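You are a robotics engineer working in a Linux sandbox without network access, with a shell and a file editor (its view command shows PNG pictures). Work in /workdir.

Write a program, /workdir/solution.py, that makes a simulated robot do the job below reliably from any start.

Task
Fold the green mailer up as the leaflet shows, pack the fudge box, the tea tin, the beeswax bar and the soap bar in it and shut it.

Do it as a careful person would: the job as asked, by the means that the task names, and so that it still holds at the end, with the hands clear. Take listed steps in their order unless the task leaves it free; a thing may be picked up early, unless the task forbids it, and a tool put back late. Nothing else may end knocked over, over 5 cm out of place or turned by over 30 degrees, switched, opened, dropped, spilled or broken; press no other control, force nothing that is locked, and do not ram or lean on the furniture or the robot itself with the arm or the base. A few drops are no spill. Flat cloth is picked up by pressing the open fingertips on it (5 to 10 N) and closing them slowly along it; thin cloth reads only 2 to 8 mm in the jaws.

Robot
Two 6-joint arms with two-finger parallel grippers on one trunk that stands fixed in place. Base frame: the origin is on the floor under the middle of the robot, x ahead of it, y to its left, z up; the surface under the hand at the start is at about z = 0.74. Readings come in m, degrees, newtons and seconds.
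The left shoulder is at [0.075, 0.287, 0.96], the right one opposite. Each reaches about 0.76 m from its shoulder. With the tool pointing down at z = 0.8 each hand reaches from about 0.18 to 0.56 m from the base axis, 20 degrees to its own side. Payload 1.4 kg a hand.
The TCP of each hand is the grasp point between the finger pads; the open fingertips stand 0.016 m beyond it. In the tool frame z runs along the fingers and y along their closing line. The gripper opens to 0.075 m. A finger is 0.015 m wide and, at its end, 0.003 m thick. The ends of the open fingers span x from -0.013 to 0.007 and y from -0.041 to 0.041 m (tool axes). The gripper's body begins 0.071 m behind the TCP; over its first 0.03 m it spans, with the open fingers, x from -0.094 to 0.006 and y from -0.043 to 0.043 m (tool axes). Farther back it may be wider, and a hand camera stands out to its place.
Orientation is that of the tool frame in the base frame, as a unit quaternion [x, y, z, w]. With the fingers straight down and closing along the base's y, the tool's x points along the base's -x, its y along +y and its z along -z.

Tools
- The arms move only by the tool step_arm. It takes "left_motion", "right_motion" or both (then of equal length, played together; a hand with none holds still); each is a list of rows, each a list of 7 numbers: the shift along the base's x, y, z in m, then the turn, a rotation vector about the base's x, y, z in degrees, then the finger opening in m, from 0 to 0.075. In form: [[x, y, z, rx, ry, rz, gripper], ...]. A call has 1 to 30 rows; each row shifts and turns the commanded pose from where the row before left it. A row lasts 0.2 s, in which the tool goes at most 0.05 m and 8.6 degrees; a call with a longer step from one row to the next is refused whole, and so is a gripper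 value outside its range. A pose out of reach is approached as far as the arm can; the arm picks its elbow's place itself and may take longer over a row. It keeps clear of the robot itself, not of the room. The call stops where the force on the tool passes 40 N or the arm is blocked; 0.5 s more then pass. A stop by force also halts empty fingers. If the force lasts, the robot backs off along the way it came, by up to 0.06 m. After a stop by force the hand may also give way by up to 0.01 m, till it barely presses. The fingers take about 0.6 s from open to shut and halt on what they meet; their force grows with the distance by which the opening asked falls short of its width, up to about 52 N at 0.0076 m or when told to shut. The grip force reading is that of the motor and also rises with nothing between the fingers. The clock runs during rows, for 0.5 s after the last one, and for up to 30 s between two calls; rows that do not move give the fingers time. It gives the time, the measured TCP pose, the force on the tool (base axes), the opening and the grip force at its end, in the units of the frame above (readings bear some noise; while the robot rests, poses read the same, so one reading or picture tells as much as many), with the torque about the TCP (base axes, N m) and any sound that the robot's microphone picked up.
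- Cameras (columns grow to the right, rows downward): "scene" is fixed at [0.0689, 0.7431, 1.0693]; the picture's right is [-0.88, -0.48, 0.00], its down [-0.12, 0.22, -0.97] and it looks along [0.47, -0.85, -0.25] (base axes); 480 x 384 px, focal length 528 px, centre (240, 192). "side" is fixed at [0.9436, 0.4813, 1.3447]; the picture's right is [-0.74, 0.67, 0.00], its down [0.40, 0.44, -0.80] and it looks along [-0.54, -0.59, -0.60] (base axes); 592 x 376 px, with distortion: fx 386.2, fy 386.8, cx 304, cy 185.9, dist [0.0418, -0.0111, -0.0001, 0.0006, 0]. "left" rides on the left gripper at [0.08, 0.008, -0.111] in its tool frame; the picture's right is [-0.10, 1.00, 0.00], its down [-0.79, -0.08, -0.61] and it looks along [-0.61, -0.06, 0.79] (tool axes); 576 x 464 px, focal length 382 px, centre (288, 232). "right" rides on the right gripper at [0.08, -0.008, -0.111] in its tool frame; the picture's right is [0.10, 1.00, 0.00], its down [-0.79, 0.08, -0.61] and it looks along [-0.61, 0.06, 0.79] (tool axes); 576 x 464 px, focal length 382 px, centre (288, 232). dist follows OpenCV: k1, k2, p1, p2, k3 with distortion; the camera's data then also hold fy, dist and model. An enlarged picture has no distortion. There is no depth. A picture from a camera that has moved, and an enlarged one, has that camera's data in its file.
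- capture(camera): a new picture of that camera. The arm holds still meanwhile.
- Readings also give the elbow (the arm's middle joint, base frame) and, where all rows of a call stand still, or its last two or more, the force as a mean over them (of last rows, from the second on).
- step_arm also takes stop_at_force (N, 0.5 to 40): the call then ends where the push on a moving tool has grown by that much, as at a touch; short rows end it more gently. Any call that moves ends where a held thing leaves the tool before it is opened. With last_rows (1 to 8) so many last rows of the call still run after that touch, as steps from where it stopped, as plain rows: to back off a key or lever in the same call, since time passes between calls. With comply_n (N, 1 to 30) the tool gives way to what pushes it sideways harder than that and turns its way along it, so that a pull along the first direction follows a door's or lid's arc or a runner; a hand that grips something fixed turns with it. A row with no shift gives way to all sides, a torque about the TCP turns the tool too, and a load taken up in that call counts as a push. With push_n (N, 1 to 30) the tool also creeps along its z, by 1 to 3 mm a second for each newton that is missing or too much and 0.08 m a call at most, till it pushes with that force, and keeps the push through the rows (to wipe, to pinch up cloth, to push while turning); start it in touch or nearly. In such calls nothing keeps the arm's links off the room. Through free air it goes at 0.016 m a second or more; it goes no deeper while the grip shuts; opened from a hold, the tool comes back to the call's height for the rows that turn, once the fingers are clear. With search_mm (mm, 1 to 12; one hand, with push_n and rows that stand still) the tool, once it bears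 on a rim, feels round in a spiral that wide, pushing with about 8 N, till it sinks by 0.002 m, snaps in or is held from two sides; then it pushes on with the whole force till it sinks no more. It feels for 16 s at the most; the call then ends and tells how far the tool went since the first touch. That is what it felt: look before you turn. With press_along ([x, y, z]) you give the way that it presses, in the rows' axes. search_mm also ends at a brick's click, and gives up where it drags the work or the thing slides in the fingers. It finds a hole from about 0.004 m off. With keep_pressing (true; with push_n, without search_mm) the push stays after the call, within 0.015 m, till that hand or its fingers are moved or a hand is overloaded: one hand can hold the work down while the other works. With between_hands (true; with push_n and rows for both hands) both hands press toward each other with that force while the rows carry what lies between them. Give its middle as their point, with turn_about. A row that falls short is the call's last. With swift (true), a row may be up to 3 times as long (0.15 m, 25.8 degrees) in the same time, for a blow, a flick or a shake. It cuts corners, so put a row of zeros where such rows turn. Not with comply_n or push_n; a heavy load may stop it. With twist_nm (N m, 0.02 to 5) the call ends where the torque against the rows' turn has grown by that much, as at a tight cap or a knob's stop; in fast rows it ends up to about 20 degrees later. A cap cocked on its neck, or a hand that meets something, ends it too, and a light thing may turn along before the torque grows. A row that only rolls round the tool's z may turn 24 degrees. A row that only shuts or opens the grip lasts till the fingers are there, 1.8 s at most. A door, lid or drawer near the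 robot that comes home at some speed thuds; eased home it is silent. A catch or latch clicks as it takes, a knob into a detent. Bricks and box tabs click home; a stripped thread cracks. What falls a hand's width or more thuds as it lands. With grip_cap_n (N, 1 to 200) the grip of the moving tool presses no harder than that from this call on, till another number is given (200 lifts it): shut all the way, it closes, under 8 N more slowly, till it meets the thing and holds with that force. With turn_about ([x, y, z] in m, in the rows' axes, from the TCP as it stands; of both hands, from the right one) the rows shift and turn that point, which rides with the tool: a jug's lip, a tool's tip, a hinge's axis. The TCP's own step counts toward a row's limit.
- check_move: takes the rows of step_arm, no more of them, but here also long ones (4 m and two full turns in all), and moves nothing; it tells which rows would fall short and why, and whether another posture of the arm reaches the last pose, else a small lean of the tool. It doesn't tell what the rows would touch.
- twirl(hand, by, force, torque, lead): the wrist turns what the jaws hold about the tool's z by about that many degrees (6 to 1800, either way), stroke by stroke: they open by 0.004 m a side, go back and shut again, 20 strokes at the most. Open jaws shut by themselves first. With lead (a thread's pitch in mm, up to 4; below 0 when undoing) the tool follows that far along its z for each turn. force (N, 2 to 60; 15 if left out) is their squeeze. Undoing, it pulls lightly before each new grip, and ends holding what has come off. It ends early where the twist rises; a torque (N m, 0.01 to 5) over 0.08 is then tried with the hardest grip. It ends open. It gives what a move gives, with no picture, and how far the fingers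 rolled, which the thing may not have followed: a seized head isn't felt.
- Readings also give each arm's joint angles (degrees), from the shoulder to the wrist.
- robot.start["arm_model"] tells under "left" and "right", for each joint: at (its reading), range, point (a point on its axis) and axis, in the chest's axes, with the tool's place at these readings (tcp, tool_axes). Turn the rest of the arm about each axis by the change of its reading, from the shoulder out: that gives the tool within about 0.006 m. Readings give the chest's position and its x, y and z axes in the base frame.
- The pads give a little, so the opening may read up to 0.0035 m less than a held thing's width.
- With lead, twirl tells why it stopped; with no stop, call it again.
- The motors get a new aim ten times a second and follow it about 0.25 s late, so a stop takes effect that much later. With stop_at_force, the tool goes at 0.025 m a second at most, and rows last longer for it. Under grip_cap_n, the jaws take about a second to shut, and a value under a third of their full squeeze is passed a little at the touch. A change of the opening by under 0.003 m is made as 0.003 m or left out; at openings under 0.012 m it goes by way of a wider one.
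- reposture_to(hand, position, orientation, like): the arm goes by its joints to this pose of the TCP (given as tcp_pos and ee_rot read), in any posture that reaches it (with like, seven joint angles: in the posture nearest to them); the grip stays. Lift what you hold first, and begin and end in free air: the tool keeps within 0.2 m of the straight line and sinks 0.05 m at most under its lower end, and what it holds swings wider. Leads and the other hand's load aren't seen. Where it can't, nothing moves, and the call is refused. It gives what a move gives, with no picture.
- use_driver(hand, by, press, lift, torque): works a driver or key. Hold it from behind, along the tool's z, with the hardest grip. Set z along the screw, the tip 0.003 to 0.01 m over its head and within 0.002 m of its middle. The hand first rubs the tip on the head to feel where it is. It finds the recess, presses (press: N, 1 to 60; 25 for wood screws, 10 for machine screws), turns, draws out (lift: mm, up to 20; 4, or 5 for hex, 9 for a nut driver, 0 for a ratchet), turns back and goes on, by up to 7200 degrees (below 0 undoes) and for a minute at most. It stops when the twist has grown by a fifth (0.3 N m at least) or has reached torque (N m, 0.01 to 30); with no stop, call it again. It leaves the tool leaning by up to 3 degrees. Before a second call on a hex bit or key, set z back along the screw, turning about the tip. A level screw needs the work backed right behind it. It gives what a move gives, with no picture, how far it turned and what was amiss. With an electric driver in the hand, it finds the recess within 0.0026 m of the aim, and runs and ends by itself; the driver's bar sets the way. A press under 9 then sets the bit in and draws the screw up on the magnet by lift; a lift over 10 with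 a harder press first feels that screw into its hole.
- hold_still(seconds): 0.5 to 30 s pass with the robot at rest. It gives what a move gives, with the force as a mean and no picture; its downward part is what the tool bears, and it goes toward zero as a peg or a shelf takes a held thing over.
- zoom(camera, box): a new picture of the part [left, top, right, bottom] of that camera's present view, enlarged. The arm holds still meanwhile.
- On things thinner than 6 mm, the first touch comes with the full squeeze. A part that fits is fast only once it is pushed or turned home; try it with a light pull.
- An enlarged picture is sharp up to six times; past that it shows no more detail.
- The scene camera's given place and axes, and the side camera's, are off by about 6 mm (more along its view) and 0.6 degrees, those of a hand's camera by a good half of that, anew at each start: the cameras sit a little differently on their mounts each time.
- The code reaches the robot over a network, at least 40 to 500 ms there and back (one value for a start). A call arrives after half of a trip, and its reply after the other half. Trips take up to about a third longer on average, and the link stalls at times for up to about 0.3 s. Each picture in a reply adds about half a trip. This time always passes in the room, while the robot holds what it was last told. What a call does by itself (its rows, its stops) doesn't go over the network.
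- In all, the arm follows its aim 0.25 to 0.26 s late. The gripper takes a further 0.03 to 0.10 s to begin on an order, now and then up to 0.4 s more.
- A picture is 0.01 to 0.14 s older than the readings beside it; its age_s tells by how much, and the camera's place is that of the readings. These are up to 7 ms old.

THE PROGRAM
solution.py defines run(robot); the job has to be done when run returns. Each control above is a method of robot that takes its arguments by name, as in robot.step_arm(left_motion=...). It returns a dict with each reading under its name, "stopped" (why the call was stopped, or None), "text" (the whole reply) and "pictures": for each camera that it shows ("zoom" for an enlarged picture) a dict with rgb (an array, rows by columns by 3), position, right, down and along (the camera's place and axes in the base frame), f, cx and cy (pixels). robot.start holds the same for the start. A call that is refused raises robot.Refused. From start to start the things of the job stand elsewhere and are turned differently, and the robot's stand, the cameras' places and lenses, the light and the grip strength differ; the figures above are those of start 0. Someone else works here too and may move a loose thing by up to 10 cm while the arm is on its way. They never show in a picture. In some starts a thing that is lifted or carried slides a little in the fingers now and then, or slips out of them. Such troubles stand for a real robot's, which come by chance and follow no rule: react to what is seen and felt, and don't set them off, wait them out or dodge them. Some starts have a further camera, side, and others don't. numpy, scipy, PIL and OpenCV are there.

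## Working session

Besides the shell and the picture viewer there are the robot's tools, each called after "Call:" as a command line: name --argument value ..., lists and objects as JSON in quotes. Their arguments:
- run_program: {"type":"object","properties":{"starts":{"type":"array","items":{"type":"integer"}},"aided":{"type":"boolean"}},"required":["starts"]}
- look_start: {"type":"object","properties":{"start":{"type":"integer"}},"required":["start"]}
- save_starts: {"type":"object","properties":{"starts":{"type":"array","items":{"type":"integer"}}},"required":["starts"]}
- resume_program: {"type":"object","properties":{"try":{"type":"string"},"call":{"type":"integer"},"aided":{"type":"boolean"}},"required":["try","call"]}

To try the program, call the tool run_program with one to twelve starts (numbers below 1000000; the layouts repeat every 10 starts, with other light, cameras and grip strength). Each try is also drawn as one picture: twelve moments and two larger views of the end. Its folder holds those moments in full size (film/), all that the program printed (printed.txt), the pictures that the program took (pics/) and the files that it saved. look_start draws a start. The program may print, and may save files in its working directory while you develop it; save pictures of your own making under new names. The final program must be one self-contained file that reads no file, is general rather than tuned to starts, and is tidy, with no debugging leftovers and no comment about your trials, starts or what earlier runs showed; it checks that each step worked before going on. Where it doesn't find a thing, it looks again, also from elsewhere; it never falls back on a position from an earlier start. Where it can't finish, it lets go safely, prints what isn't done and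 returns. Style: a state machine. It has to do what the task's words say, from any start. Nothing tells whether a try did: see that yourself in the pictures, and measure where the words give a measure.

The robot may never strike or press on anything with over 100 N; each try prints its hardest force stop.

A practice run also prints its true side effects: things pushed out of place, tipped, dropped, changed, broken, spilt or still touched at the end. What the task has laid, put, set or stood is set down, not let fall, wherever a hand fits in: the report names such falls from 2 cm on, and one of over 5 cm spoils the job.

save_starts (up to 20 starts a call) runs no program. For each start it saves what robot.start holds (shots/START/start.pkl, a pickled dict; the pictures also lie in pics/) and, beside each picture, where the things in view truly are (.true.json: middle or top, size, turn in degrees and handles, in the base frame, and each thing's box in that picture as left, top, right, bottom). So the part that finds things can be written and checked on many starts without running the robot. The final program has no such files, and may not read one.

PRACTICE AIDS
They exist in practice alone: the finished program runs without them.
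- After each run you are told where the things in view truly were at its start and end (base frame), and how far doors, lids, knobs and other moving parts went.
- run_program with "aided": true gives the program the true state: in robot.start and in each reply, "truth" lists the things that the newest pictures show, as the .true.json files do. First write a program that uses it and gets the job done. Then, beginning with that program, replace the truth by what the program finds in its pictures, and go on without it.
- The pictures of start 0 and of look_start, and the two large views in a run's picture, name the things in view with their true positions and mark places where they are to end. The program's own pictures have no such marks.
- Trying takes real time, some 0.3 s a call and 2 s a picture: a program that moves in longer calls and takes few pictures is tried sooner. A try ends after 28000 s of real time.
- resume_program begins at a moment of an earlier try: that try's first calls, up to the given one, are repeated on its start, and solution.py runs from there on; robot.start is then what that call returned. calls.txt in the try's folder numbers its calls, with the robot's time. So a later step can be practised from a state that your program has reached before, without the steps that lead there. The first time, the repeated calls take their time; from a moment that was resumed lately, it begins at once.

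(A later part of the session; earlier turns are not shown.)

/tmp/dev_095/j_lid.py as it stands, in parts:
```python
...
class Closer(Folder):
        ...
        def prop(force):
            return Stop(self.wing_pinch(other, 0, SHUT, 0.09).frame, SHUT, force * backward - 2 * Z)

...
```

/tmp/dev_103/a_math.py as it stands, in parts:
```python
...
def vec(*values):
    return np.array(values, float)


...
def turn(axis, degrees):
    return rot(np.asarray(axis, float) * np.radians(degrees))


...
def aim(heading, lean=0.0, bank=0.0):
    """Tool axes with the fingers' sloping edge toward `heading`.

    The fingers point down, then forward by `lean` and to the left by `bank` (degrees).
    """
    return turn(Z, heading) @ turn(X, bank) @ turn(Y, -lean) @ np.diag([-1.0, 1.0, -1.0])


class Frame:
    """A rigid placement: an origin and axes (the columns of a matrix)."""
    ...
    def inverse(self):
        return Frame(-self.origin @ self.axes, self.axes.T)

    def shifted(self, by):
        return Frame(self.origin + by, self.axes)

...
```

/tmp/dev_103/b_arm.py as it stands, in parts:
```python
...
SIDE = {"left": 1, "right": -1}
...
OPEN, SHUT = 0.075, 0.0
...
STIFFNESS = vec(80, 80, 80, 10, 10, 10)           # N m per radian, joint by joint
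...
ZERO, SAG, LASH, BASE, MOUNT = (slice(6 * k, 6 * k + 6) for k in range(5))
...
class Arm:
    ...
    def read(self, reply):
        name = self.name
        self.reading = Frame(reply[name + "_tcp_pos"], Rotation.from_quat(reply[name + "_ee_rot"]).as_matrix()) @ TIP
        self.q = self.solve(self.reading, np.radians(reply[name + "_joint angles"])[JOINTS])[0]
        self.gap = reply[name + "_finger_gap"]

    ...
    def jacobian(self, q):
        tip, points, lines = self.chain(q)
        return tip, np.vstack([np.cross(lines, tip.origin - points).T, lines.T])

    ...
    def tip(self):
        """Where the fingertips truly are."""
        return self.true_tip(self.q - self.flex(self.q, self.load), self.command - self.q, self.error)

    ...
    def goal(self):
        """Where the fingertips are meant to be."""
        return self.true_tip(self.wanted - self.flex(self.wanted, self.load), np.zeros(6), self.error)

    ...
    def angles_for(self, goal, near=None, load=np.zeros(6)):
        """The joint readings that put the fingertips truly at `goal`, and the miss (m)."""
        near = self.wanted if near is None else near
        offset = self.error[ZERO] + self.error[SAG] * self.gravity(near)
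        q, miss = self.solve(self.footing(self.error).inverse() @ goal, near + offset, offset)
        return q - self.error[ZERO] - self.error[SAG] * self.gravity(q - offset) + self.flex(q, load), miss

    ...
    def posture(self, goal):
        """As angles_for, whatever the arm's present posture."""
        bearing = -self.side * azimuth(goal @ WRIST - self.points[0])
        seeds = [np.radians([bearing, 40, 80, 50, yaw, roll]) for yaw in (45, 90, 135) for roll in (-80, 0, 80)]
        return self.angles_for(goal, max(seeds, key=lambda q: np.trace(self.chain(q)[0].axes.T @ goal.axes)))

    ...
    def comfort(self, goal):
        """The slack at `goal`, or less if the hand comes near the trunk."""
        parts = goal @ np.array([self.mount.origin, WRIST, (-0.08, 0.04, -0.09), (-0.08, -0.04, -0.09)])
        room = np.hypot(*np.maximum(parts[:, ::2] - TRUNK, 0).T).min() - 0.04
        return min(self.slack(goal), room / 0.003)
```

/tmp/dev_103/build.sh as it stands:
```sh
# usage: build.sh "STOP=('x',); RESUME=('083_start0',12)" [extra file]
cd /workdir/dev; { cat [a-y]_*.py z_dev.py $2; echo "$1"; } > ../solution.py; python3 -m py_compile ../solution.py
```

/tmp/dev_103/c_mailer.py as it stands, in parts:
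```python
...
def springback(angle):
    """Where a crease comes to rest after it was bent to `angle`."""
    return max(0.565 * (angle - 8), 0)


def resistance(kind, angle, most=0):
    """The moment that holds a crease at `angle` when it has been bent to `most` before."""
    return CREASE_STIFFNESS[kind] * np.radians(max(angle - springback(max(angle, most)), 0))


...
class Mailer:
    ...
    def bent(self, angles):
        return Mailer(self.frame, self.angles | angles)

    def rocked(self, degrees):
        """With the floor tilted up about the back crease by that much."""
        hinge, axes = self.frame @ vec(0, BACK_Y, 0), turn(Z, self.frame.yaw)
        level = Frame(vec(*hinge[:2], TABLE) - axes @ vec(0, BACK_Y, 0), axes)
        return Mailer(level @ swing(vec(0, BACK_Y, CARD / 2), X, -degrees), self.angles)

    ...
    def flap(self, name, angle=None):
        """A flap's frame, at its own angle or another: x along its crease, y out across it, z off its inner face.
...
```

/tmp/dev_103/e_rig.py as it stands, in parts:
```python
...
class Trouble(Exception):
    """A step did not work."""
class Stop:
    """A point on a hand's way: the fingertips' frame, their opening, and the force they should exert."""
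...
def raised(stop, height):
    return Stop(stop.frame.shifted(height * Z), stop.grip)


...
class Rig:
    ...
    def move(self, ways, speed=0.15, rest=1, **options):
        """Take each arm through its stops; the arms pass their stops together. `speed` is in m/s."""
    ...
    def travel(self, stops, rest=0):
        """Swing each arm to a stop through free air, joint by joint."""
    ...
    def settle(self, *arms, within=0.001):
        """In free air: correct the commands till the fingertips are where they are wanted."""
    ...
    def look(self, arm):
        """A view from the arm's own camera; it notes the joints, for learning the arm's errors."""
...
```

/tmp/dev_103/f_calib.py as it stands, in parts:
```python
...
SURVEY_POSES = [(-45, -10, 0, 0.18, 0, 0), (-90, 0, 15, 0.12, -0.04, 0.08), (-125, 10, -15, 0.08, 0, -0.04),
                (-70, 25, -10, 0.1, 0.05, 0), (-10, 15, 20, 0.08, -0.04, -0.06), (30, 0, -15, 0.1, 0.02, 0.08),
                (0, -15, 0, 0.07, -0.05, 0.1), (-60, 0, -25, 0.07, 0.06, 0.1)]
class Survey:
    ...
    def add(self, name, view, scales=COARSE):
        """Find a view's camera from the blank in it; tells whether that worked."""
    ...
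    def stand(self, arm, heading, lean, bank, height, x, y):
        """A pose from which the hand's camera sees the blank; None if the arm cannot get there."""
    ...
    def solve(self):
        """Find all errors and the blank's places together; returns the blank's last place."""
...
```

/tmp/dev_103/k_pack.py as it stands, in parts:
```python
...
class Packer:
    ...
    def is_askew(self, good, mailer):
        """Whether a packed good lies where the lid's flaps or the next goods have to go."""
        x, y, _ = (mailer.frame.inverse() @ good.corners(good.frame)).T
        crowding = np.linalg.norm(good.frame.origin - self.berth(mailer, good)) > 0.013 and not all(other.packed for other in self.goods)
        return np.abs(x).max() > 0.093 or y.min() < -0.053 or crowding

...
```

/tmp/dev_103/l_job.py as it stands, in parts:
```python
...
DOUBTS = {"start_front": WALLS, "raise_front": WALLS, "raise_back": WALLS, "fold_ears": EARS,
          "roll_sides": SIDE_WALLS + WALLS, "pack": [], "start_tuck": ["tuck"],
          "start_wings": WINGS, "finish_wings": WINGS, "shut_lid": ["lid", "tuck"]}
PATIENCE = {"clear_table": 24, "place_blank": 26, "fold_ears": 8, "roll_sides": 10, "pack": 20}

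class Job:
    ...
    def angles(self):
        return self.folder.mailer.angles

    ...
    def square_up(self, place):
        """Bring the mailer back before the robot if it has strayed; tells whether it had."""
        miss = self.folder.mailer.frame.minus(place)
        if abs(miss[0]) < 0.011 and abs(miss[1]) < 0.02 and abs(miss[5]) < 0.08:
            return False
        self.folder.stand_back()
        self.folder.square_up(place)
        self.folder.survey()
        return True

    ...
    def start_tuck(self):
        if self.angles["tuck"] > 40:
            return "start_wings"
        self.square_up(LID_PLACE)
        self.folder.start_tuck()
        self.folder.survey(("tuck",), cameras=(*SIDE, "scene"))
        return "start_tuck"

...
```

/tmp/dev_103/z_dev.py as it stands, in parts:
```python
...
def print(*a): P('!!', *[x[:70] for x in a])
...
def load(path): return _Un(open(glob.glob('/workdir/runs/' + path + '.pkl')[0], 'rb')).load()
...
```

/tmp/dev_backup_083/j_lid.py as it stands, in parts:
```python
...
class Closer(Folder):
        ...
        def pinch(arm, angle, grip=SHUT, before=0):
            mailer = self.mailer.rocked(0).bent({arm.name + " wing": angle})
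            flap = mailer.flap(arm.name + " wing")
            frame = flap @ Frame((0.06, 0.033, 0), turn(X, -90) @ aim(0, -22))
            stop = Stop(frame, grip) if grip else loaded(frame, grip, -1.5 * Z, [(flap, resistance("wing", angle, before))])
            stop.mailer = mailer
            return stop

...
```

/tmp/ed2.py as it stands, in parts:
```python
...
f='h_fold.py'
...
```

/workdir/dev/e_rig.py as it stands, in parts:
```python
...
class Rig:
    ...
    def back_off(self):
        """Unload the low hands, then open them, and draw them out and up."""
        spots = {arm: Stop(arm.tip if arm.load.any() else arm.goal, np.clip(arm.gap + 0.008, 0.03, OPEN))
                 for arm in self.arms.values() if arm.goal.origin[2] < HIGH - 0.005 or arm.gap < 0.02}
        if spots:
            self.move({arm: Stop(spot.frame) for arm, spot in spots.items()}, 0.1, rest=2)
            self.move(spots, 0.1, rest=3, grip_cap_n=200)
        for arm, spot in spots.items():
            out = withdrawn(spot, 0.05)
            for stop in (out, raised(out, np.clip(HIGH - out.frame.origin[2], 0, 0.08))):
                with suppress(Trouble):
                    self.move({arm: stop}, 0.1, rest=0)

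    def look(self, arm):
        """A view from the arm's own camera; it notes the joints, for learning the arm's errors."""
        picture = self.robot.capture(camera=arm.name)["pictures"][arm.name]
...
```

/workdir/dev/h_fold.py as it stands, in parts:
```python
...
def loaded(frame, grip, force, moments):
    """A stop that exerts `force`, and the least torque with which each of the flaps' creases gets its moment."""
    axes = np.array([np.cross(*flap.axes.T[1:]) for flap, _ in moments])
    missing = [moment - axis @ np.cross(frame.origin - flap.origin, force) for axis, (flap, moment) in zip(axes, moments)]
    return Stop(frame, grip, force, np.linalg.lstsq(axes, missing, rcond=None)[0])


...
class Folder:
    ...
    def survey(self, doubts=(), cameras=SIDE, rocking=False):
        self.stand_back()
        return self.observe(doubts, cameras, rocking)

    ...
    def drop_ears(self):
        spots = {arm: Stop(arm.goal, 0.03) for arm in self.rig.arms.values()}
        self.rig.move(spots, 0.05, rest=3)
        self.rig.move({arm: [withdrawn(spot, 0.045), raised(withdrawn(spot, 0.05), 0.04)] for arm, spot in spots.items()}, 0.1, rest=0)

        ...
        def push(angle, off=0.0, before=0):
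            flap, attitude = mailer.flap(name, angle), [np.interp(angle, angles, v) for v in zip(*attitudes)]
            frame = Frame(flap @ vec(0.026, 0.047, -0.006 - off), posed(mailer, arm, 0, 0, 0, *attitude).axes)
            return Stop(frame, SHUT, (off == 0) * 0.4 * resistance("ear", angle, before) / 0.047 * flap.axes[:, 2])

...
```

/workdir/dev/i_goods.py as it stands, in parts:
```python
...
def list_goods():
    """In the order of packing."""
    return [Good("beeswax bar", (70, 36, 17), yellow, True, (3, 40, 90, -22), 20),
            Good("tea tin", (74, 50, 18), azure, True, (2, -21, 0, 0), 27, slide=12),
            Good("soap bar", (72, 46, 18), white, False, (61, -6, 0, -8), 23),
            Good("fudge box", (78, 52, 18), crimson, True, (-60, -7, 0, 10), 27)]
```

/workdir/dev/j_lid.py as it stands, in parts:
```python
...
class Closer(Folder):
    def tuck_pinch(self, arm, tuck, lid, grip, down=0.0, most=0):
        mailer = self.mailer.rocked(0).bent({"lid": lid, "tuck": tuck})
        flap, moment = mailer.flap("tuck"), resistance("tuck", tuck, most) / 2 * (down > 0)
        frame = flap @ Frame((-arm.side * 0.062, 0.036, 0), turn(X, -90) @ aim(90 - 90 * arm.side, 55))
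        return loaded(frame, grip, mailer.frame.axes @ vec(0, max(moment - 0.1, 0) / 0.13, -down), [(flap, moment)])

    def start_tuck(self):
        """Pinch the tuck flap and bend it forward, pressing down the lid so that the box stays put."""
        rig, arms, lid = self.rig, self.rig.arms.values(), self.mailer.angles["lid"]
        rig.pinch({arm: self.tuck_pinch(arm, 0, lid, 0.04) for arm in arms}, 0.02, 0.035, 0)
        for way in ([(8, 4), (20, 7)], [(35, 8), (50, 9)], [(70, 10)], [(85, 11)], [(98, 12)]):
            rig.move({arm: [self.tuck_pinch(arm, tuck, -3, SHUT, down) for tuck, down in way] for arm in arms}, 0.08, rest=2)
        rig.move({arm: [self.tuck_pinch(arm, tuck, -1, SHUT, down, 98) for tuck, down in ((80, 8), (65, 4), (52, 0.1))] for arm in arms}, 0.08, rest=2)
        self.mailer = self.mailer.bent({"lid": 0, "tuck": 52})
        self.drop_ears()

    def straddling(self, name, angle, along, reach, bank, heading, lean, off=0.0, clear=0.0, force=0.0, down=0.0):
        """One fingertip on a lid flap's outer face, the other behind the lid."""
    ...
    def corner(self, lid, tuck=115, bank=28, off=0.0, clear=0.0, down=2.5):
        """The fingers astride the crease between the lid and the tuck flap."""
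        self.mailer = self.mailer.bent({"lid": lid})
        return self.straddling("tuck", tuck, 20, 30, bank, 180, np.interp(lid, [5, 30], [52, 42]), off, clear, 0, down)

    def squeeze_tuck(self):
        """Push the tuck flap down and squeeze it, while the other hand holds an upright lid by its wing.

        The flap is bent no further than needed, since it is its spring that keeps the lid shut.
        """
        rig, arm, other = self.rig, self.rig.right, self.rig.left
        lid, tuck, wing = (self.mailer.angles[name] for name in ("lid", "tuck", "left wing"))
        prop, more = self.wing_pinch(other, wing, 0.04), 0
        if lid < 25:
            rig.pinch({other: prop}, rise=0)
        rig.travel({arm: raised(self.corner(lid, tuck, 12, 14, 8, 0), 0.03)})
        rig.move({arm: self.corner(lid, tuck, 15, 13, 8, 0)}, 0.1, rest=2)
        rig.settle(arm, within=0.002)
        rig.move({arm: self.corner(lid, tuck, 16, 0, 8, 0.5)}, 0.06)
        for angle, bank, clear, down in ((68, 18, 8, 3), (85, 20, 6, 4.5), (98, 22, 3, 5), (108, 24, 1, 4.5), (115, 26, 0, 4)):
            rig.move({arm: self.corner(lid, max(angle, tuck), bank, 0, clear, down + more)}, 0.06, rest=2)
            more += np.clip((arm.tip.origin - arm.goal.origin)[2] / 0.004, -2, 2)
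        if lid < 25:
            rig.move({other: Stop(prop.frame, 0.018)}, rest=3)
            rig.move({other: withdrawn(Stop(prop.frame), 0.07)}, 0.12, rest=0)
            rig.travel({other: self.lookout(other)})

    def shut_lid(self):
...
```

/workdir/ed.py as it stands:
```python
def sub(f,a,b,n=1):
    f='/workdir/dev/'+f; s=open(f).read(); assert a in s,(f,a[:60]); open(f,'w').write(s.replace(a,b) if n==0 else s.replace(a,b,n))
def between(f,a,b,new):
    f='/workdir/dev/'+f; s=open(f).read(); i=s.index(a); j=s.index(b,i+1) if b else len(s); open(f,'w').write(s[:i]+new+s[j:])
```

```bash
cd /workdir; cat dev/zz_off.py; sed -n 1,75p dev/z_dev.py | cut -c1-260; sed -n 20,51p dev/f_calib.py
```

```text
import os; exec(open('/workdir/dev/lib.py').read()); os.chdir('/tmp'); exec(open('/workdir/dev/z_dev.py').read()); P=print=_print
def show_good(path):
    v,fr,reach,spin,free,name=load(path); g=[g for g in list_goods() if g.name==name][0]; f,c=g.locate(v,fr,reach,spin)
    im=v.rgb.copy(); im[v.hidden>0]=im[v.hidden>0]*.7+50
    for F,col in ((fr,(0,255,255)),(f,(255,0,255))): cv2.polylines(im,[np.int32(v.project(g.corners(F))[[1,3,7,5]]*16)],True,col,1,16,4)
    return im[...,::-1]
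def mosaic(vs,cell=.0025):
    g=np.ascontiguousarray(table_grid(cell)[::-1].transpose(1,0,2)[::-1]); acc=0; w=1e-6
    for v in vs:
        c,seen=v.sample(v.rgb.astype(np.float32),g); k=(seen/np.linalg.norm(g-v.frame.origin,axis=-1)**8)[...,None]; acc=acc+c*k; w=w+k
    mos=np.uint8(acc/w)[...,::-1].copy(); b=cv2.resize(np.uint8(_bare(vs))[::-1].T[::-1].copy(),mos.shape[1::-1],interpolation=0)
    cv2.drawContours(mos,cv2.findContours(b,cv2.RETR_LIST,1)[0],-1,(255,0,255),1); return mos


# ---------------------------------------------------------------- development aids
import pickle, os, time, traceback, io, glob
np.set_printoptions(precision=1, suppress=True, linewidth=200)
LOG = open('log.txt', 'w')
def P(*a): _print(*[np.round(x, 2) if isinstance(x, float) else x for x in a], file=LOG, flush=True)
import builtins; _print = builtins.print
def print(*a): P('!!', *[x[:70] for x in a])
SPY=[None]
class Spy:
    job = None
    def __init__(s, robot, n=0): s.robot, s.n, s.start, s.Refused, s.last, s.T = robot, n, robot.start, robot.Refused, robot.start, {}; s.note(robot.start); SPY[0]=s
    def note(s, r):
        for t in r.get('truth') or ():
            o = s.T.get(t['name']); s.T[t['name']] = t
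            if o and s.job and 'now' not in t and 'centre' in t and 'inside' not in t['name']:
                d = np.linalg.norm(vec(*t['centre']) - o['centre']); h = s.job.packer.holding
                f = sys._getframe(); names = set()
                while f: names.add(f.f_code.co_name); f = f.f_back
                own = names & ({'shove', 'lift_front', 'fold_front', 'overfold', 'raise_side', 'square_up'} if 'mailer' in t['name'] else {'draw_in', 'put', 'square_up', 'nudge'})
                if d > 0.018 and not own and not (h and h[0].name == t['name']) and not any(g.packed and g.name == t['name'] for g in s.job.packer.goods): P(f"   [{s.n}] JUMP {t['name']} {d*1000:.0f} {t['yaw']-o['yaw']:.0f}", *(names & {'travel','hover','pinch
    def __getattr__(s, name):
        def call(**k):
            s.n += 1; r = getattr(s.robot, name)(**k); s.last = r; s.note(r)
            extra = [l for l in r['text'].split('\n') if not l.startswith(('left_', 'right_', 'time_s', 'chest', 'truth', 'stops so far')) and 'joints allow' not in l]
            if extra and name not in ('zoom', 'capture') and extra!=['stopped: None']: P('   [%d]' % s.n, ' | '.join(extra)[:300].replace('; the commanded pose is now the measured one',' (reset)').replace(' (the readings are from after the stop)',''), *([r.get
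            return r
        return call
def short(k): return k.replace('right ','R').replace('left ','L').replace('front ear','fE').replace('back ear','bE')
def true_mailer(spy):
    return spy.T['green mailer'], {n[13:].replace('lid wing', 'wing').replace('wall top', 'top').replace(' wall', '').replace(' flap', ''): t['now'] for n, t in spy.T.items() if 'now' in t}
def now_angles(spy): return {n[13:].replace('lid wing', 'wing').replace('wall top', 'top').replace(' wall', '').replace(' flap', ''): t['now'] for t in spy.last.get('truth') or () for n in [t['name']] if 'now' in t}
def T(spy, tag=''):
    if 'green mailer' in spy.T:
        m = spy.T['green mailer']; P('  [%d]' % spy.n, tag, '|', *[round(c*1000) for c in m['centre']], m['yaw'], f"t{m['tilt']}" if m['tilt'] else '', ' '.join(f"{short(k)}={v:.0f}" for k, v in now_angles(spy).items() if abs(v) > 1.5))
    else: P('  [%d]' % spy.n, tag)
def overlay(view, mailer, name):
    im = view.rgb.copy(); im[view.hidden > 0] = im[view.hidden > 0] * 0.8 + 30
    for x, y in view.project(mailer.visible_edges(view.frame.origin)[0]):
        if abs(x) < 2000 and abs(y) < 2000: cv2.circle(im, (int(x), int(y)), 0, (255, 0, 255), -1)
    cv2.imwrite(name + '.png', im[..., ::-1])
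class _Pk(pickle.Pickler):
    def persistent_id(s, o):
        if isinstance(o, type) and globals().get(o.__name__) is o and o.__module__ == Frame.__module__: return o.__name__
        if isinstance(o, Spy) or type(o).__name__ == 'function' and o.__name__ in ('<lambda>', 'yellow', 'azure', 'white', 'crimson'): return 'SPY'
    def reducer_override(s, o):
        if type(o).__module__ == Frame.__module__ and globals().get(type(o).__name__) is type(o): return object.__new__, (type(o),), {k:v for k,v in o.__dict__.items() if k not in ('tones','wood','green_edges','glare')}
        return NotImplemented
class _Un(pickle.Unpickler):
    def persistent_load(s, n): return globals()[n]
def dump(o, name): _Pk(open(name + '.pkl', 'wb')).dump(o)
def load(path): return _Un(open(glob.glob('/workdir/runs/' + path + '.pkl')[0], 'rb')).load()
def state(arm, M=None):
    t, g = arm.tip, arm.goal
    if M is not None: t, g = M.inverse() @ t, M.inverse() @ g
    return f'{arm.name[0]} {t.origin * 1000} m{np.round(t.minus(g)[:3] * 1000).astype(int)} r{np.degrees(np.linalg.norm(t.minus(g)[3:])):.0f} g{arm.gap * 1000:.1f}'
def wrapped(cls, name):
    def deco(f):
        old = getattr(cls, name); setattr(cls, name, lambda *a, **k: f(old, *a, **k))
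    return deco
import sys
def where():
    f = sys._getframe(3); return f'{f.f_code.co_name}'
@wrapped(Rig, 'move')
def _(old, rig, ways, *a, **k):
    old(rig, ways, *a, **k); spy = rig.robot; m = spy.job.folder.mailer
    if m: M = m.rocked(0).frame; T(spy, '.' + where() + ' ' + ' ; '.join(state(a, M) + (f" P{np.round(M.axes.T@a.push).astype(int)}" if a.load.any() else '') + f" F{np.linalg.norm(spy.last[a.name+'_ft_force']):.0f}/{spy.last[a.name+'_gripper_force']:.0f}" for 
@wrapped(Rig, 'travel')
def _(old, rig, ways, *a, **k):
    old(rig, ways, *a, **k); T(rig.robot, '.' + where() + ' travel ' + ''.join(a.name[0] for a in ways))
_refit = refit
def refit(views, mailer, *a, **k):
    t0 = time.process_time(); res = _refit(views, mailer, *a, **k); _, sh, m = res; spy = SPY[0]; A = now_angles(spy)
    tm = spy.T.get('green mailer'); err = '' if not tm else f"err {np.round(m.frame.origin[:2]*1000-vec(*tm['centre'][:2])*1000).astype(int)} {wrap(m.frame.yaw-tm['yaw']):.0f}"
    def begin(self, mailer):
        """The blank lies in a new place from here on."""
        self.places.append(mailer.frame)

    def add(self, name, view, scales=COARSE):
        """Find a view's camera from the blank in it; tells whether that worked."""
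        if name in SIDE:
            arm = self.rig.arms[name]
            tips = find_fingertips(view, view.project(arm.tip @ fingertip_marks(view.gap)))
            if tips is not None:
                self.tips[name].append((view.gap, (tips - view.centre) / view.f))
        view.spread = np.repeat([0.02, 0.06], 3)
        _, (share,), information = fit([view], Mailer(self.places[-1]), scales=scales)
        if share < (0.5 if name in SIDE else 0.25):
            return False
        covariance = np.linalg.inv(information[-6:, -6:] + np.eye(6)) + np.diag(self.SCATTER ** 2)
        root = np.linalg.cholesky(np.linalg.inv(covariance)).T
        posture = (view.q, view.lag, self.rig.arms[name].gravity(view.q)) if name in SIDE else None
        self.sights.append((name, len(self.places) - 1, self.places[-1].inverse() @ view.frame, root, posture))
        return True

    def stand(self, arm, heading, lean, bank, height, x, y):
        """A pose from which the hand's camera sees the blank; None if the arm cannot get there."""
        axes = aim(arm.side * heading, lean, arm.side * bank)
        sight, eye = axes @ vec(-0.36, 0, 0.93), axes @ arm.mount.origin
        frame = Frame(self.places[-1].origin + vec(x, arm.side * y, 0) + sight * (height + eye[2]) / sight[2] - eye, axes)
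        for _ in range(12):
            if arm.comfort(frame) > 3 and frame.origin[0] < 0.56:
                return Stop(frame, OPEN)
            frame = frame.shifted(0.015 * unit((vec(0.3, arm.side * 0.15, 0) - frame.origin) * (X + Y)))
        return None
```

```bash
cd /workdir; cat > /tmp/a.py <<'E'
exec(open('/workdir/dev/zz_off.py').read())
np.set_printoptions(precision=1,suppress=True,linewidth=200)
for r,n in (('103_start66',19),('103_start66',210),('103_start66',235),('103_start66',660),('103_start66',650),('103_start64',535),('103_start65',475),('103_start69',589)):
    j,T=load(f'{r}/c_{n}')
    for a in ([j.rig.left] if n not in (650,535,475,589) else j.rig.arms.values()):
        print(r,n,a.name,'q',np.degrees(a.q),'want',np.degrees(a.wanted),'cmd',np.degrees(a.command),'zero',np.degrees(a.error[ZERO]),'trim',np.degrees(a.trim), 'drag',np.degrees(a.drag))
print(np.degrees(j.rig.left.range).T)
E
python3 /tmp/a.py; ./lv 103_start66 5 22 130; grep -n '^ tour' runs/103_start6*/log.txt | cut -c1-150
```

```text
103_start66 19 left q [ 43.4  56.2  54.3  75.6  78.1 -82.2] want [ 43.4  56.2  54.4  79.   78.3 -82.1] cmd [ 43.2  57.   54.2  81.3  78.  -82.3] zero [-0.1 -0.   0.4  3.  -0.7  0.1] trim [ 0.  -0.1 -0.1  0.  -0.   0.2] drag [0.1 0.8 0.4 0.3 0.4 0.3]
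103_start66 210 left q [ 22.7  59.5  54.   73.3  71.1 -41.6] want [ 22.7  59.5  53.3  75.2  71.2 -41.6] cmd [ 22.5  60.1  53.5  77.1  70.7 -41.8] zero [-0.2 -0.1 -0.   7.1 -1.5  0.7] trim [ 0.1 -0.3  0.4 -0.4  0.1  0.6] drag [0.1 0.8 0.5 0.2 0.3 0.3]
103_start66 235 left q [ 22.6  59.3  53.6  73.3  70.9 -41.6] want [ 22.7  59.4  53.5  75.1  71.2 -41.6] cmd [ 22.4  60.1  52.8  77.3  70.7 -42. ] zero [-0.2 -0.  -0.1  7.1 -1.5  0.8] trim [ 0.1 -0.   0.1 -0.1 -0.   0.4] drag [0.1 0.8 0.3 0.3 0.5 0.3]
103_start66 660 left q [ 31.7  12.1 163.8 -87.4  66.3 -90.7] want [ 31.7  12.1 163.8 -87.4  66.3 -90.7] cmd [ 31.7  12.1 163.8 -87.4  66.3 -90.7] zero [-0.2  0.1 -0.5  7.2 -1.4  0.8] trim [-0.1 -0.5  0.1 -0.1 -0.1  0.2] drag [0.2 0.7 0.7 0.4 0.5 0.3]
103_start66 650 left q [  7.8  -8.3 106.8  66.   78.4 -62.5] want [  7.9  -7.8 107.1  66.   78.3 -62.7] cmd [  7.6  -8.9 107.3  66.4  78.1 -62.9] zero [-0.2  0.1 -0.5  7.2 -1.4  0.8] trim [-0.1 -0.4 -0.3  0.2  0.1 -0. ] drag [0.2 0.7 0.5 0.3 0.3 0.2]
103_start66 650 right q [  5.7   0.3 100.7  73.5  78.  -66.3] want [  5.9   0.8 100.6  73.5  77.9 -66.2] cmd [  5.7  -0.2 100.5  73.5  77.4 -66.5] zero [-0.1 -0.3  0.2 -1.2 -0.8  2.5] trim [ 0.1 -0.2  0.1 -0.2  0.1  0.1] drag [0.3 0.8 0.3 0.3 0.6 0.4]
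103_start64 535 left q [  7.4  -5.2 104.7  69.1  77.5 -62.8] want [  7.1  -4.6 104.5  69.6  77.5 -63.2] cmd [  7.1  -5.6 104.9  69.5  76.9 -63.4] zero [-0.2 -0.3  0.7  3.2 -0.6  0.6] trim [ 0.1 -0.4 -0.1 -0.1 -0.  -0. ] drag [0.1 0.6 0.5 0.1 0.5 0.2]
103_start64 535 right q [  5.9  -1.5 102.8  72.2  79.1 -61.2] want [  5.7  -1.4 103.   72.5  79.  -61.4] cmd [  5.6  -2.3 103.2  72.8  78.5 -61.8] zero [-0.1  0.4 -0.3 -0.5 -2.2 -2.4] trim [ 0.  -0.1 -0.3 -0.1 -0.  -0.1] drag [0.1 0.8 0.5 0.4 0.5 0.3]
103_start65 475 left q [  6.9  -2.4 102.9  72.7  75.  -63.6] want [  6.7  -1.6 102.9  72.7  74.8 -64. ] cmd [  6.6  -2.8 103.3  73.   74.5 -64.1] zero [ 0.2 -0.1  0.1 -0.9  2.3  1.9] trim [ 0.1 -0.4  0.1 -0.3  0.2  0.2] drag [0.1 0.8 0.3 0.5 0.5 0.3]
103_start65 475 right q [  2.7  -1.1 103.   74.1  76.  -67.1] want [  3.3  -0.8 102.8  74.2  76.  -66.2] cmd [  2.9  -1.9 103.2  74.4  75.7 -67. ] zero [ 0.2 -0.1 -0.1 -1.9  0.7  0.7] trim [-0.1 -0.3  0.1 -0.2 -0.  -0.3] drag [0.3 0.8 0.4 0.4 0.3 0.6]
103_start69 589 left q [  4.3  -3.3 104.   72.3  75.  -62.5] want [  3.7  -2.9 104.2  72.9  74.7 -63.1] cmd [  3.5  -3.8 103.5  72.8  74.4 -63.3] zero [ 0.4 -0.2 -0.1 -0.3  2.2 -1.5] trim [ 0.  -0.2 -0.1 -0.4  0.3  0.1] drag [0.2 0.8 0.5 0.3 0.5 0.3]
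103_start69 589 right q [  6.4  -2.5 103.7  73.4  75.2 -66.7] want [  6.6  -1.6 102.9  73.3  75.4 -66.6] cmd [  6.4  -2.6 103.5  73.4  74.9 -66.8] zero [ 0.1  0.2  0.3 -1.3  2.   4.1] trim [ 0.  -0.3  0.1 -0.3  0.  -0. ] drag [0.2 0.7 0.5 0.4 0.5 0.2]
[[-148.  -88.    2.  -88.    2. -118.]
 [ 173.  118.  175.   88.  178.  118.]]
 [7] blank [464 -89] -24 | 464 -91 741 -24.0 
 [8] .tour travel lr | 464 -91 741 -24.0 
 [9] .tour l [-115.3 56.3 120.2] m[2 -1 0] r0 g75.0 F5/0 | 464 -91 741 -24.0 
 [14] .tour l [-98.1 59.3 75.3] m[12 -6 -5] r3 g75.0 F10/0 | 464 -91 741 -24.0 
!! calibrate: something is in the way of a hand
== calibrate @19
 [20] .back_off l [-96.7 58.6 75.6] m[14 -6 -4] r3 g75.0 F5/0 | 464 -91 741 -24.0 
 [21] .back_off l [-96.7 58.6 75.6] m[14 -6 -4] r3 g75.0 F5/0 | 464 -91 741 -24.0 
 [22] .back_off l [-40.7 51.4 118.6] m[56 -20 -9] r13 g75.0 F12/0 | 464 -91 741 -24.0 
runs/103_start64/log.txt:19: tour s3 l0 r0 l12 l8 l2 l3 l1 r5 r5 r1 r2 r3
runs/103_start64/log.txt:132: tour s2 l1 l2 l2 l1 r1 r2 r1 r1
runs/103_start65/log.txt:19: tour s2 l0 r0 l8 l4 l1 l2 l2 r1 r1 r2 r2 r1
runs/103_start65/log.txt:128: tour s1 l1 l1 l1 l1 r2 r1 r1 r1
runs/103_start66/log.txt:30: tour s0 l0 r0 l32 s1 l4 r0 l21 l13 l12 l1 r2 r3 r2 r3 r2
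runs/103_start66/log.txt:169: tour s2 l2 l2 l1 s1 l1 l1 l1 s1 l1 l1 l1 s1 l1 l2 l1 l4 r2 r2 r2 r2
runs/103_start69/log.txt:18: tour s3 l0 r0 l6 l2 l2 l2 l2 r3 r5 r5 r4
runs/103_start69/log.txt:156: tour s4 l3 l1 l1 l1 r2 r4 r1 r1
```

```bash
cd /workdir; cat > /tmp/a.py <<'E'
exec(open('/workdir/dev/zz_off.py').read())
np.set_printoptions(precision=0,suppress=True,linewidth=200)
j,T=load('103_start64/c_535'); f=j.folder; arm=j.rig.right
for dx in (0,.015):
  for lean in (45,55,65,75):
    out=[]
    q=None
    for tuck,down in ((0,0),(35,8),(70,10),(85,11),(98,12),(108,12)):
        mailer=f.mailer.rocked(0).bent({'lid':-3,'tuck':tuck}); flap=mailer.flap('tuck'); moment=resistance('tuck',tuck,0)/2*(down>0)
        frame=(flap@Frame((-arm.side*.062,.036,0),turn(X,-90)@aim(90-90*arm.side,lean))).shifted(dx*X)
        st=loaded(frame,0,mailer.frame.axes@vec(0,max(moment-.1,0)/.13,-down),[(flap,moment)])
        q,miss=arm.posture(st.frame) if q is None else arm.angles_for(st.frame,q,st.load)
        cmd=q+arm.jacobian(q)[1].T@st.load/STIFFNESS
        if tuck in (0,85,98,108): out.append(f'{tuck}:{np.degrees(cmd)}{miss*1000:.0f}')
    print(dx,lean,*out)
E
python3 /tmp/a.py; grep -n "def survey" -B32 -A16 dev/h_fold.py; grep -n "def drop_ears" -A12 dev/h_fold.py;  grep -n "def square_up" -A22 dev/h_fold.py; grep -n "PLACE =" dev/*.py; grep -n "def refit" -A40 dev/d_vision.py
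```

```text
0 45 0:[ 19.  33.  67.  66.  48. -61.]0 85:[ 35.  20. 162. -62.  82. -78.]0 98:[ 35.  26. 163. -67.  83. -85.]8 108:[ 34.  28. 162. -67.  82. -92.]15
0 55 0:[ 16.  30.  77.  56.  38. -61.]0 85:[ 27.  22. 162. -64.  65. -78.]0 98:[ 27.  27. 162. -67.  65. -88.]7 108:[ 26.  30. 161. -68.  62. -97.]13
0 65 0:[ 13.  27.  86.  45.  28. -58.]0 85:[ 21.  25. 159. -66.  49. -78.]0 98:[ 20.  30. 159. -69.  49. -90.]5 108:[  19.   33.  157.  -69.   46. -100.]10
0 75 0:[ 10.  25.  97.  27.  19. -50.]0 85:[ 15.  29. 154. -68.  34. -78.]0 98:[ 15.  34. 154. -71.  34. -90.]3 108:[  14.   37.  152.  -71.   33. -101.]6
0.015 45 0:[ 18.  37.  60.  69.  48. -62.]0 85:[ 33.  21. 160. -61.  80. -79.]0 98:[ 33.  28. 160. -68.  81. -86.]7 108:[ 32.  30. 159. -68.  80. -93.]14
0.015 55 0:[ 15.  33.  71.  59.  38. -62.]0 85:[ 26.  23. 159. -63.  64. -79.]0 98:[ 26.  30. 159. -68.  64. -88.]6 108:[ 24.  32. 158. -69.  61. -97.]12
0.015 65 0:[ 12.  31.  81.  47.  28. -59.]0 85:[ 20.  26. 155. -65.  48. -79.]0 98:[ 19.  32. 155. -70.  48. -90.]5 108:[  18.   35.  154.  -70.   45. -100.]9
0.015 75 0:[ 10.  29.  91.  29.  19. -51.]0 85:[ 14.  30. 150. -67.  33. -79.]0 98:[ 14.  36. 150. -72.  33. -90.]3 108:[  14.   39.  149.  -72.   32. -101.]6
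76-
77-    def __init__(self, rig):
78-        self.rig, self.mailer, self.vain_looks, self.locked = rig, None, 0, set()
79-
80-    def observe(self, doubts=(), cameras=SIDE, rocking=False):
81-        """Bring the mailer's state up to date from new pictures; where they do not fit, search for it round about."""
82-        rig, doubts = self.rig, [name for name in doubts if name not in self.locked]
83-        views = [rig.look(rig.arms[name]) if name in SIDE else rig.watch(name, self.mailer.corners()) for name in cameras]
84-        frames = [view.frame for view in views]
85-        found = refit(views, self.mailer, doubts, rocking)
86-        if found.share < 0.42:
87-            for view, frame in zip(views, frames):
88-                view.frame = frame
89-            elsewhere = search_mailer(views + [rig.watch(name) for name in rig.fixed], self.mailer)
90-            found = best_of(found, refit(views, elsewhere, doubts, rocking))
91-        self.confirm_sight(found.share > 0.2)
92-        self.mailer = found.mailer
93-        return views
94-
95-    def lookout(self, arm):
96-        """Where a hand stands back to look; a little elsewhere after each look in vain."""
97-        x, y, heading = LOOKOUTS[self.vain_looks % len(LOOKOUTS)]
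98-        return Stop(Frame((x, arm.side * y, HIGH), aim(-arm.side * heading, 14)), OPEN)
99-
100-    def stand_back(self):
101-        self.rig.travel({arm: self.lookout(arm) for arm in self.rig.arms.values()}, rest=3)
102-
103-    def confirm_sight(self, seen):
104-        self.vain_looks = 0 if seen else self.vain_looks + 1
105-        if not seen:
106-            raise Trouble("the mailer is not to be made out")
107-
108:    def survey(self, doubts=(), cameras=SIDE, rocking=False):
109-        self.stand_back()
110-        return self.observe(doubts, cameras, rocking)
111-
112-    def hold(self, arm, x, y, heading, lean, bank, force=20, over=0.07):
113-        """Press the mailer on the table with the shut fingertips."""
114-        frame = posed(self.mailer.rocked(0), arm, x, y, 3, heading, lean, bank) @ Frame((-0.006 * np.sign(lean), 0, 0))
115-        spot = Stop(frame, SHUT)
116-        self.rig.travel({arm: raised(spot, over)})
117-        self.rig.move({arm: raised(spot, 0.01)}, 0.15)
118-        self.rig.settle(arm, within=0.003)
119-        self.rig.move({arm: Stop(frame, SHUT, -2 * Z)}, 0.03)
120-        self.rig.move({arm: Stop(frame, SHUT, -force * Z)}, 0.08)
121-
122-    def let_go(self, arm, height=0.07):
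123-        spot = Stop(arm.goal)
124-        self.rig.move({arm: [spot, raised(spot, 0.01), raised(spot, height)]}, 0.15, rest=0)
277:    def drop_ears(self):
278-        spots = {arm: Stop(arm.goal, 0.03) for arm in self.rig.arms.values()}
279-        self.rig.move(spots, 0.05, rest=3)
280-        self.rig.move({arm: [withdrawn(spot, 0.045), raised(withdrawn(spot, 0.05), 0.04)] for arm, spot in spots.items()}, 0.1, rest=0)
281-
282-    def raise_front(self):
283-        self.take_front_ears()
284-        landing = [[(self.mailer.tilt / 2, 72), (3, 75)], [(0.1, 77)]] if self.mailer.tilt > 4 else []
285-        self.overfold("front", landing + [[(0, 78), (0, 84), (0, 92)]])
286-
287-    def raise_back(self):
288-        self.take_back_ears()
289-        self.overfold("back", [[(0, 35), (0, 50)], [(0, 60), (0, 70)], [(0, 81), (0, 92)]])
462:    def square_up(self, place):
463-        """Slide the mailer to a place by its front wall."""
464-        arm = self.rig.left if self.mailer.frame.origin[1] + 0.002 * wrap(self.mailer.frame.yaw + 90) > 0 else self.rig.right
465-        angle = self.mailer.angles["front"]
466-        self.rig.pinch({arm: self.front_pinch(arm, 0.04, angle)})
467-        self.mailer = Mailer(place, self.mailer.angles)
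468-        self.rig.move({arm: self.front_pinch(arm, SHUT, angle)}, 0.05, rest=2)
469-        self.release(arm)
470-
471-    def roll_side(self, arm):
472-        """Raise a side's outer wall, roll its inner wall in and lock it.
473-
474-        Till the first side is locked the back wall leans out, and the other hand has to hold it upright.
475-        """
476-        rig, other, angles = self.rig, self.rig.other(arm), self.mailer.angles
477-        first, lying = not self.locked, angles[arm.name + " outer"] < 25
478-        if lying:
479-            self.raise_side(arm)
480-        if lying and first:
481-            self.lower_side(arm)
482-            return self.release(other)
483-        if first:
484-            self.hold_back_wall(other)
dev/h_fold.py:6:WORKPLACE = Frame((0.379, 0, TABLE), turn(Z, -90))
dev/h_fold.py:7:NEAR_PLACE = WORKPLACE.shifted(-0.019 * X)    # for the back ears, which are the hardest to reach
dev/h_fold.py:8:LID_PLACE = WORKPLACE.shifted(-0.007 * X)
dev/h_fold.py:9:ROLL_PLACE = WORKPLACE.shifted(0.006 * X)
dev/h_fold.py:10:PRESS_PLACE = WORKPLACE.shifted(0.03 * X)     # where a hand that leans far keeps clear of the trunk
168:def refit(views, mailer, doubts=(), rocking=False):
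169-    """Fit the mailer anew, trying several angles for the creases in doubt."""
170-    frames = [view.frame for view in views]
171-    place = (0.015, 0.015, 0.01, 0.1, 0.02, 0.1) if rocking else (0.015, 0.015, 0.0005, 0.003, 0.003, 0.1)
172-    creases = {name: 15 if name in doubts else 4 for name in PATTERN.names[1:]}
173-
174-    def attempt(guess):
175-        for view, frame in zip(views, frames):
176-            view.frame = frame
177-        found, shares, _ = fit(views, guess, place, creases, COARSE)
178-        on_wood = [np.prod(view.sample(np.uint8(view.wood), found.hem()[None]), axis=0).mean() for view in views]
179-        return Sighting(np.mean(shares) - 2 * np.mean(on_wood), np.mean(shares), found)
180-
181-    guesses = [mailer.rocked(0), mailer.rocked(mailer.angles["back"])] if rocking else [mailer]
182-    best = best_of(*map(attempt, guesses))
183-    for name in doubts:
184-        best = best_of(best, *[attempt(best.mailer.bent(angles)) for angles in rivals(mailer, name)])
185-    return attempt(best.mailer)
186-
187-
188-CELL = 0.005
189-
190-
191-def table_grid(cell):
192-    """Points of the table's plane in front of the robot; rows run along y."""
193-    x, y = np.meshgrid(np.arange(-0.1, 1.0, cell), np.arange(-0.75, 0.75, cell))
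194-    return np.stack([x, y, np.full_like(x, TABLE + CARD)], -1)
195-
196-
197-def search_blank(views):
198-    """The flat blank's rough place, and the share of it that the views bear out."""
199-    cell = 0.005
200-    grid = table_grid(cell)
201-    votes, counts = np.zeros(grid.shape[:2], np.float32), 1e-6
202-    for view in views:
203-        vote, seen = view.sample(np.float32(np.where(view.green > 10, 1, -1 * view.wood)), grid)
204-        votes, counts = votes + vote * seen, counts + np.abs(vote) * seen
205-    votes = np.float32(votes / np.maximum(counts, 1))
206-    offsets = np.stack(np.meshgrid(*[np.arange(-70, 71) * cell] * 2), -1)
207-    best = (-np.inf, None)
208-    for yaw in range(-180, 180, 3):
```

```bash
cd /workdir; cat > /tmp/e.py <<'E'
from ed import *
between('j_lid.py','        rig, arms, lid = self.rig, self.rig.arms.values(), self.mailer.angles["lid"]\n        rig.pinch({arm: self.tuck_pinch','        self.drop_ears()\n\n    def straddling','''        rig, arms, lid, now = self.rig, self.rig.arms.values(), self.mailer.angles["lid"], self.mailer.angles["tuck"]
        most = max(tuck for tuck in range(86, 99, 2)
                   if tuck == 86 or all(arm.posture(self.tuck_pinch(arm, tuck, -3, SHUT).frame)[1] < 0.008 for arm in arms))
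        rig.pinch({arm: self.tuck_pinch(arm, now, lid, 0.04) for arm in arms}, 0.02, 0.035, 0)
        for way in ([(8, 4), (20, 7)], [(35, 8), (50, 9)], [(70, 10)], [(85, 11)], [(most, 12)]):
            rig.move({arm: [self.tuck_pinch(arm, max(tuck, now), -3, SHUT, down) for tuck, down in way] for arm in arms}, 0.08, rest=2)
            self.mailer = self.mailer.bent({"lid": 0, "tuck": max(springback(way[-1][0]), now)})
        back = (80, 8), (65, 4), (springback(most) + 1, 0.1)
        rig.move({arm: [self.tuck_pinch(arm, tuck, -1, SHUT, down, most) for tuck, down in back] for arm in arms}, 0.08, rest=2)
''')
between('j_lid.py','        if lid < 25:\n            rig.pinch({other: prop}, rise=0)','        if lid < 25:\n            rig.move({other: Stop(prop.frame, 0.018)}','''        if lid < 25:
            rig.pinch({other: prop}, rise=0)
            lever = self.mailer.flap("lid").origin - prop.frame.origin
            rig.move({other: Stop(prop.frame, SHUT, -4 * Z, np.cross(lever, -4 * Z))}, 0.05, rest=2)
        rig.travel({arm: raised(self.corner(lid, tuck, 12, 0, 8, 0), 0.045)})
        rig.move({arm: raised(self.corner(lid, tuck, 15, 0, 8, 0), 0.018)}, 0.1, rest=2)
        rig.settle(arm, within=0.002)
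        rig.move({arm: self.corner(lid, tuck, 16, 0, 8, 0.5)}, 0.06)
        for angle, bank, clear, down in ((68, 18, 8, 3), (85, 20, 6, 4.5), (98, 22, 3, 5), (108, 24, 1, 4.5), (115, 26, 0, 4)):
            rig.move({arm: self.corner(lid, max(angle, tuck), bank, 0, clear, down + more)}, 0.06, rest=2)
            more += np.clip((arm.tip.origin - arm.goal.origin)[2] / 0.004, -2, 2)
            if angle == 98 and lid < 25 and tuck < 65 and arm.push[2] > -2.5:
                raise Trouble("the finger has slid off the tuck flap")
''')
sub('j_lid.py','''            rig.move({other: Stop(prop.frame, 0.018)}, rest=3)''','''            rig.move({other: Stop(prop.frame, SHUT)}, 0.05)
            rig.move({other: Stop(prop.frame, 0.018)}, rest=3)''')
sub('l_job.py','"start_tuck": ["tuck"]','"start_tuck": []')
sub('l_job.py','''self.folder.survey(("tuck",), cameras=(*SIDE, "scene"))''','''self.folder.survey()''')
sub('l_job.py','"pack": 20}','"pack": 20, "shut_lid": 7}')
sub('i_goods.py','(61, -6, 0, -8), 23)','(62, -11, 0, -8), 25)')
sub('i_goods.py','(-60, -7, 0, 10), 27)','(-61, -11, 0, 10), 27)')
sub('k_pack.py','y.min() < -0.053','y.min() < -0.056')
sub('f_calib.py','''                    rig.settle(arm, within=0.002)
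                    self.add(arm.name, rig.look(arm))
                    self.solve()
''','''                    with suppress(Trouble):
                        rig.settle(arm, within=0.002)
                        self.add(arm.name, rig.look(arm))
                        self.solve()
''')
sub('f_calib.py','''            if arm.comfort(frame) > 3 and frame.origin[0] < 0.56:''','''            pitch = np.degrees(arm.posture(frame)[0] + arm.error[ZERO])[3]
            if arm.comfort(frame) > 3 and frame.origin[0] < 0.56 and pitch < 79:''')
E
python3 /tmp/e.py; cat ed.py; sed -n 12,28p dev/j_lid.py | cut -c1-120; cd dev; sh build.sh "STOP=(); RESUME=None; TRIES=3"; cd ..; cat > /tmp/a.py <<'E'
exec(open('/workdir/dev/zz_off.py').read())
np.set_printoptions(precision=0,suppress=True,linewidth=200)
for r in ('103_start64/c_535','103_start66/c_650','103_start65/c_475'):
    j,T=load(r); f=j.folder
    print(r,[ [round(arm.posture(f.tuck_pinch(arm,t,-3,SHUT).frame)[1]*1000) for t in (86,90,94,98)] for arm in j.rig.arms.values()], f.mailer.frame.inverse()@f.mailer.flap('lid').origin*1000)
for r in ('103_start64/c_195','103_start66/c_294'):
    j,T=load(r)
    for arm in j.rig.arms.values():
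        print([ (np.round(s.frame.origin*100), round(np.degrees(arm.posture(s.frame)[0]+arm.error[ZERO])[3])) if s else None for p in SURVEY_POSES for s in [j.survey.stand(arm,*p)]])
E
python3 /tmp/a.py | sed 's/array//g'; grep -n "def rivals" -A12 dev/*.py | cut -d- -f3- | head -14; grep '^ see' runs/103_start6[459]/log.txt | grep -o 'tuck=[-0-9()]*' | tr '\n' ' '
```

```text
def sub(f,a,b,n=1):
    f='/workdir/dev/'+f; s=open(f).read(); assert a in s,(f,a[:60]); open(f,'w').write(s.replace(a,b) if n==0 else s.replace(a,b,n))
def between(f,a,b,new):
    f='/workdir/dev/'+f; s=open(f).read(); i=s.index(a); j=s.index(b,i+1) if b else len(s); open(f,'w').write(s[:i]+new+s[j:])
    def start_tuck(self):
        """Pinch the tuck flap and bend it forward, pressing down the lid so that the box stays put."""
        rig, arms, lid, now = self.rig, self.rig.arms.values(), self.mailer.angles["lid"], self.mailer.angles["tuck"]
        most = max(tuck for tuck in range(86, 99, 2)
                   if tuck == 86 or all(arm.posture(self.tuck_pinch(arm, tuck, -3, SHUT).frame)[1] < 0.008 for arm in ar
        rig.pinch({arm: self.tuck_pinch(arm, now, lid, 0.04) for arm in arms}, 0.02, 0.035, 0)
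        for way in ([(8, 4), (20, 7)], [(35, 8), (50, 9)], [(70, 10)], [(85, 11)], [(most, 12)]):
            rig.move({arm: [self.tuck_pinch(arm, max(tuck, now), -3, SHUT, down) for tuck, down in way] for arm in arms}
            self.mailer = self.mailer.bent({"lid": 0, "tuck": max(springback(way[-1][0]), now)})
        back = (80, 8), (65, 4), (springback(most) + 1, 0.1)
        rig.move({arm: [self.tuck_pinch(arm, tuck, -1, SHUT, down, most) for tuck, down in back] for arm in arms}, 0.08,
        self.drop_ears()

    def straddling(self, name, angle, along, reach, bank, heading, lean, off=0.0, clear=0.0, force=0.0, down=0.0):
        """One fingertip on a lid flap's outer face, the other behind the lid."""
        mailer = self.mailer.rocked(0).bent({name: angle})
        flap, flush = mailer.flap(name), mailer.flap(name, 0)
103_start64/c_535 [[0, 3, 5, 8], [0, 1, 4, 7]] [ 0. 68. 65.]
103_start66/c_650 [[1, 4, 6, 9], [0, 0, 3, 5]] [-0. 69. 65.]
103_start65/c_475 [[0, 1, 3, 6], [0, 1, 4, 6]] [-0. 68. 65.]
[(([31., 13., 92.]), 78), (([31.,  9., 86.]), 42), (([37.,  2., 82.]), 78), (([43.,  6., 84.]), 42), (([31., -5., 82.]), 72), (([39.,  9., 84.]), 37), (([36.,  9., 81.]), 68), (([41., 12., 81.]), 78)]
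[(([ 31., -14.,  92.]), 78), (([ 31., -10.,  86.]), 40), (([37., -3., 82.]), 79), (([43., -7., 84.]), 44), (([31.,  5., 82.]), 72), (([ 39., -10.,  84.]), 37), (([ 36., -10.,  81.]), 69), (([ 40., -13.,  81.]), 77)]
[(([31., 13., 92.]), 78), (([31., 11., 86.]), 41), (([38.,  3., 82.]), 77), (([43.,  7., 84.]), 41), (([31., -7., 82.]), 76), (([39., 10., 84.]), 36), (([36., 10., 81.]), 65), (([43., 13., 81.]), 78)]
[(([ 31., -14.,  92.]), 79), (([31., -9., 86.]), 41), (([36., -4., 82.]), 79), (([42., -5., 84.]), 45), (([31.,  6., 82.]), 74), (([39., -8., 84.]), 39), (([36., -8., 81.]), 72), (([ 38., -13.,  81.]), 76)]
dev/d_vision.py:152:def rivals(mailer, name):
    """Other likely angles for a crease in doubt; a side flap is flat, raised, sprung back from a roll, or locked."""
    if name.endswith("outer"):
        creases = [name.replace("outer", part) for part in ("outer", "top", "inner")]
        return [dict(zip(creases, angles)) for angles in ((0, 0, 0), (38, 3, 3), (45, 50, 8), (52, 42, 60), (90, 80, 100))]
    return [{name: mailer.angles[name] + step} for step in (-50, -25, 25)]


# A fit with the share of edges that it explains; its merit is less where the views show wood in place of card.
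Sighting = namedtuple("Sighting", "merit share mailer")


def best_of(*sightings):
tuck=-5 tuck=-6 tuck=54 tuck=54 tuck=54 tuck=115 tuck=115 tuck=78 tuck=78 tuck=78 tuck=78 tuck=115 tuck=115 tuck=-23 
```

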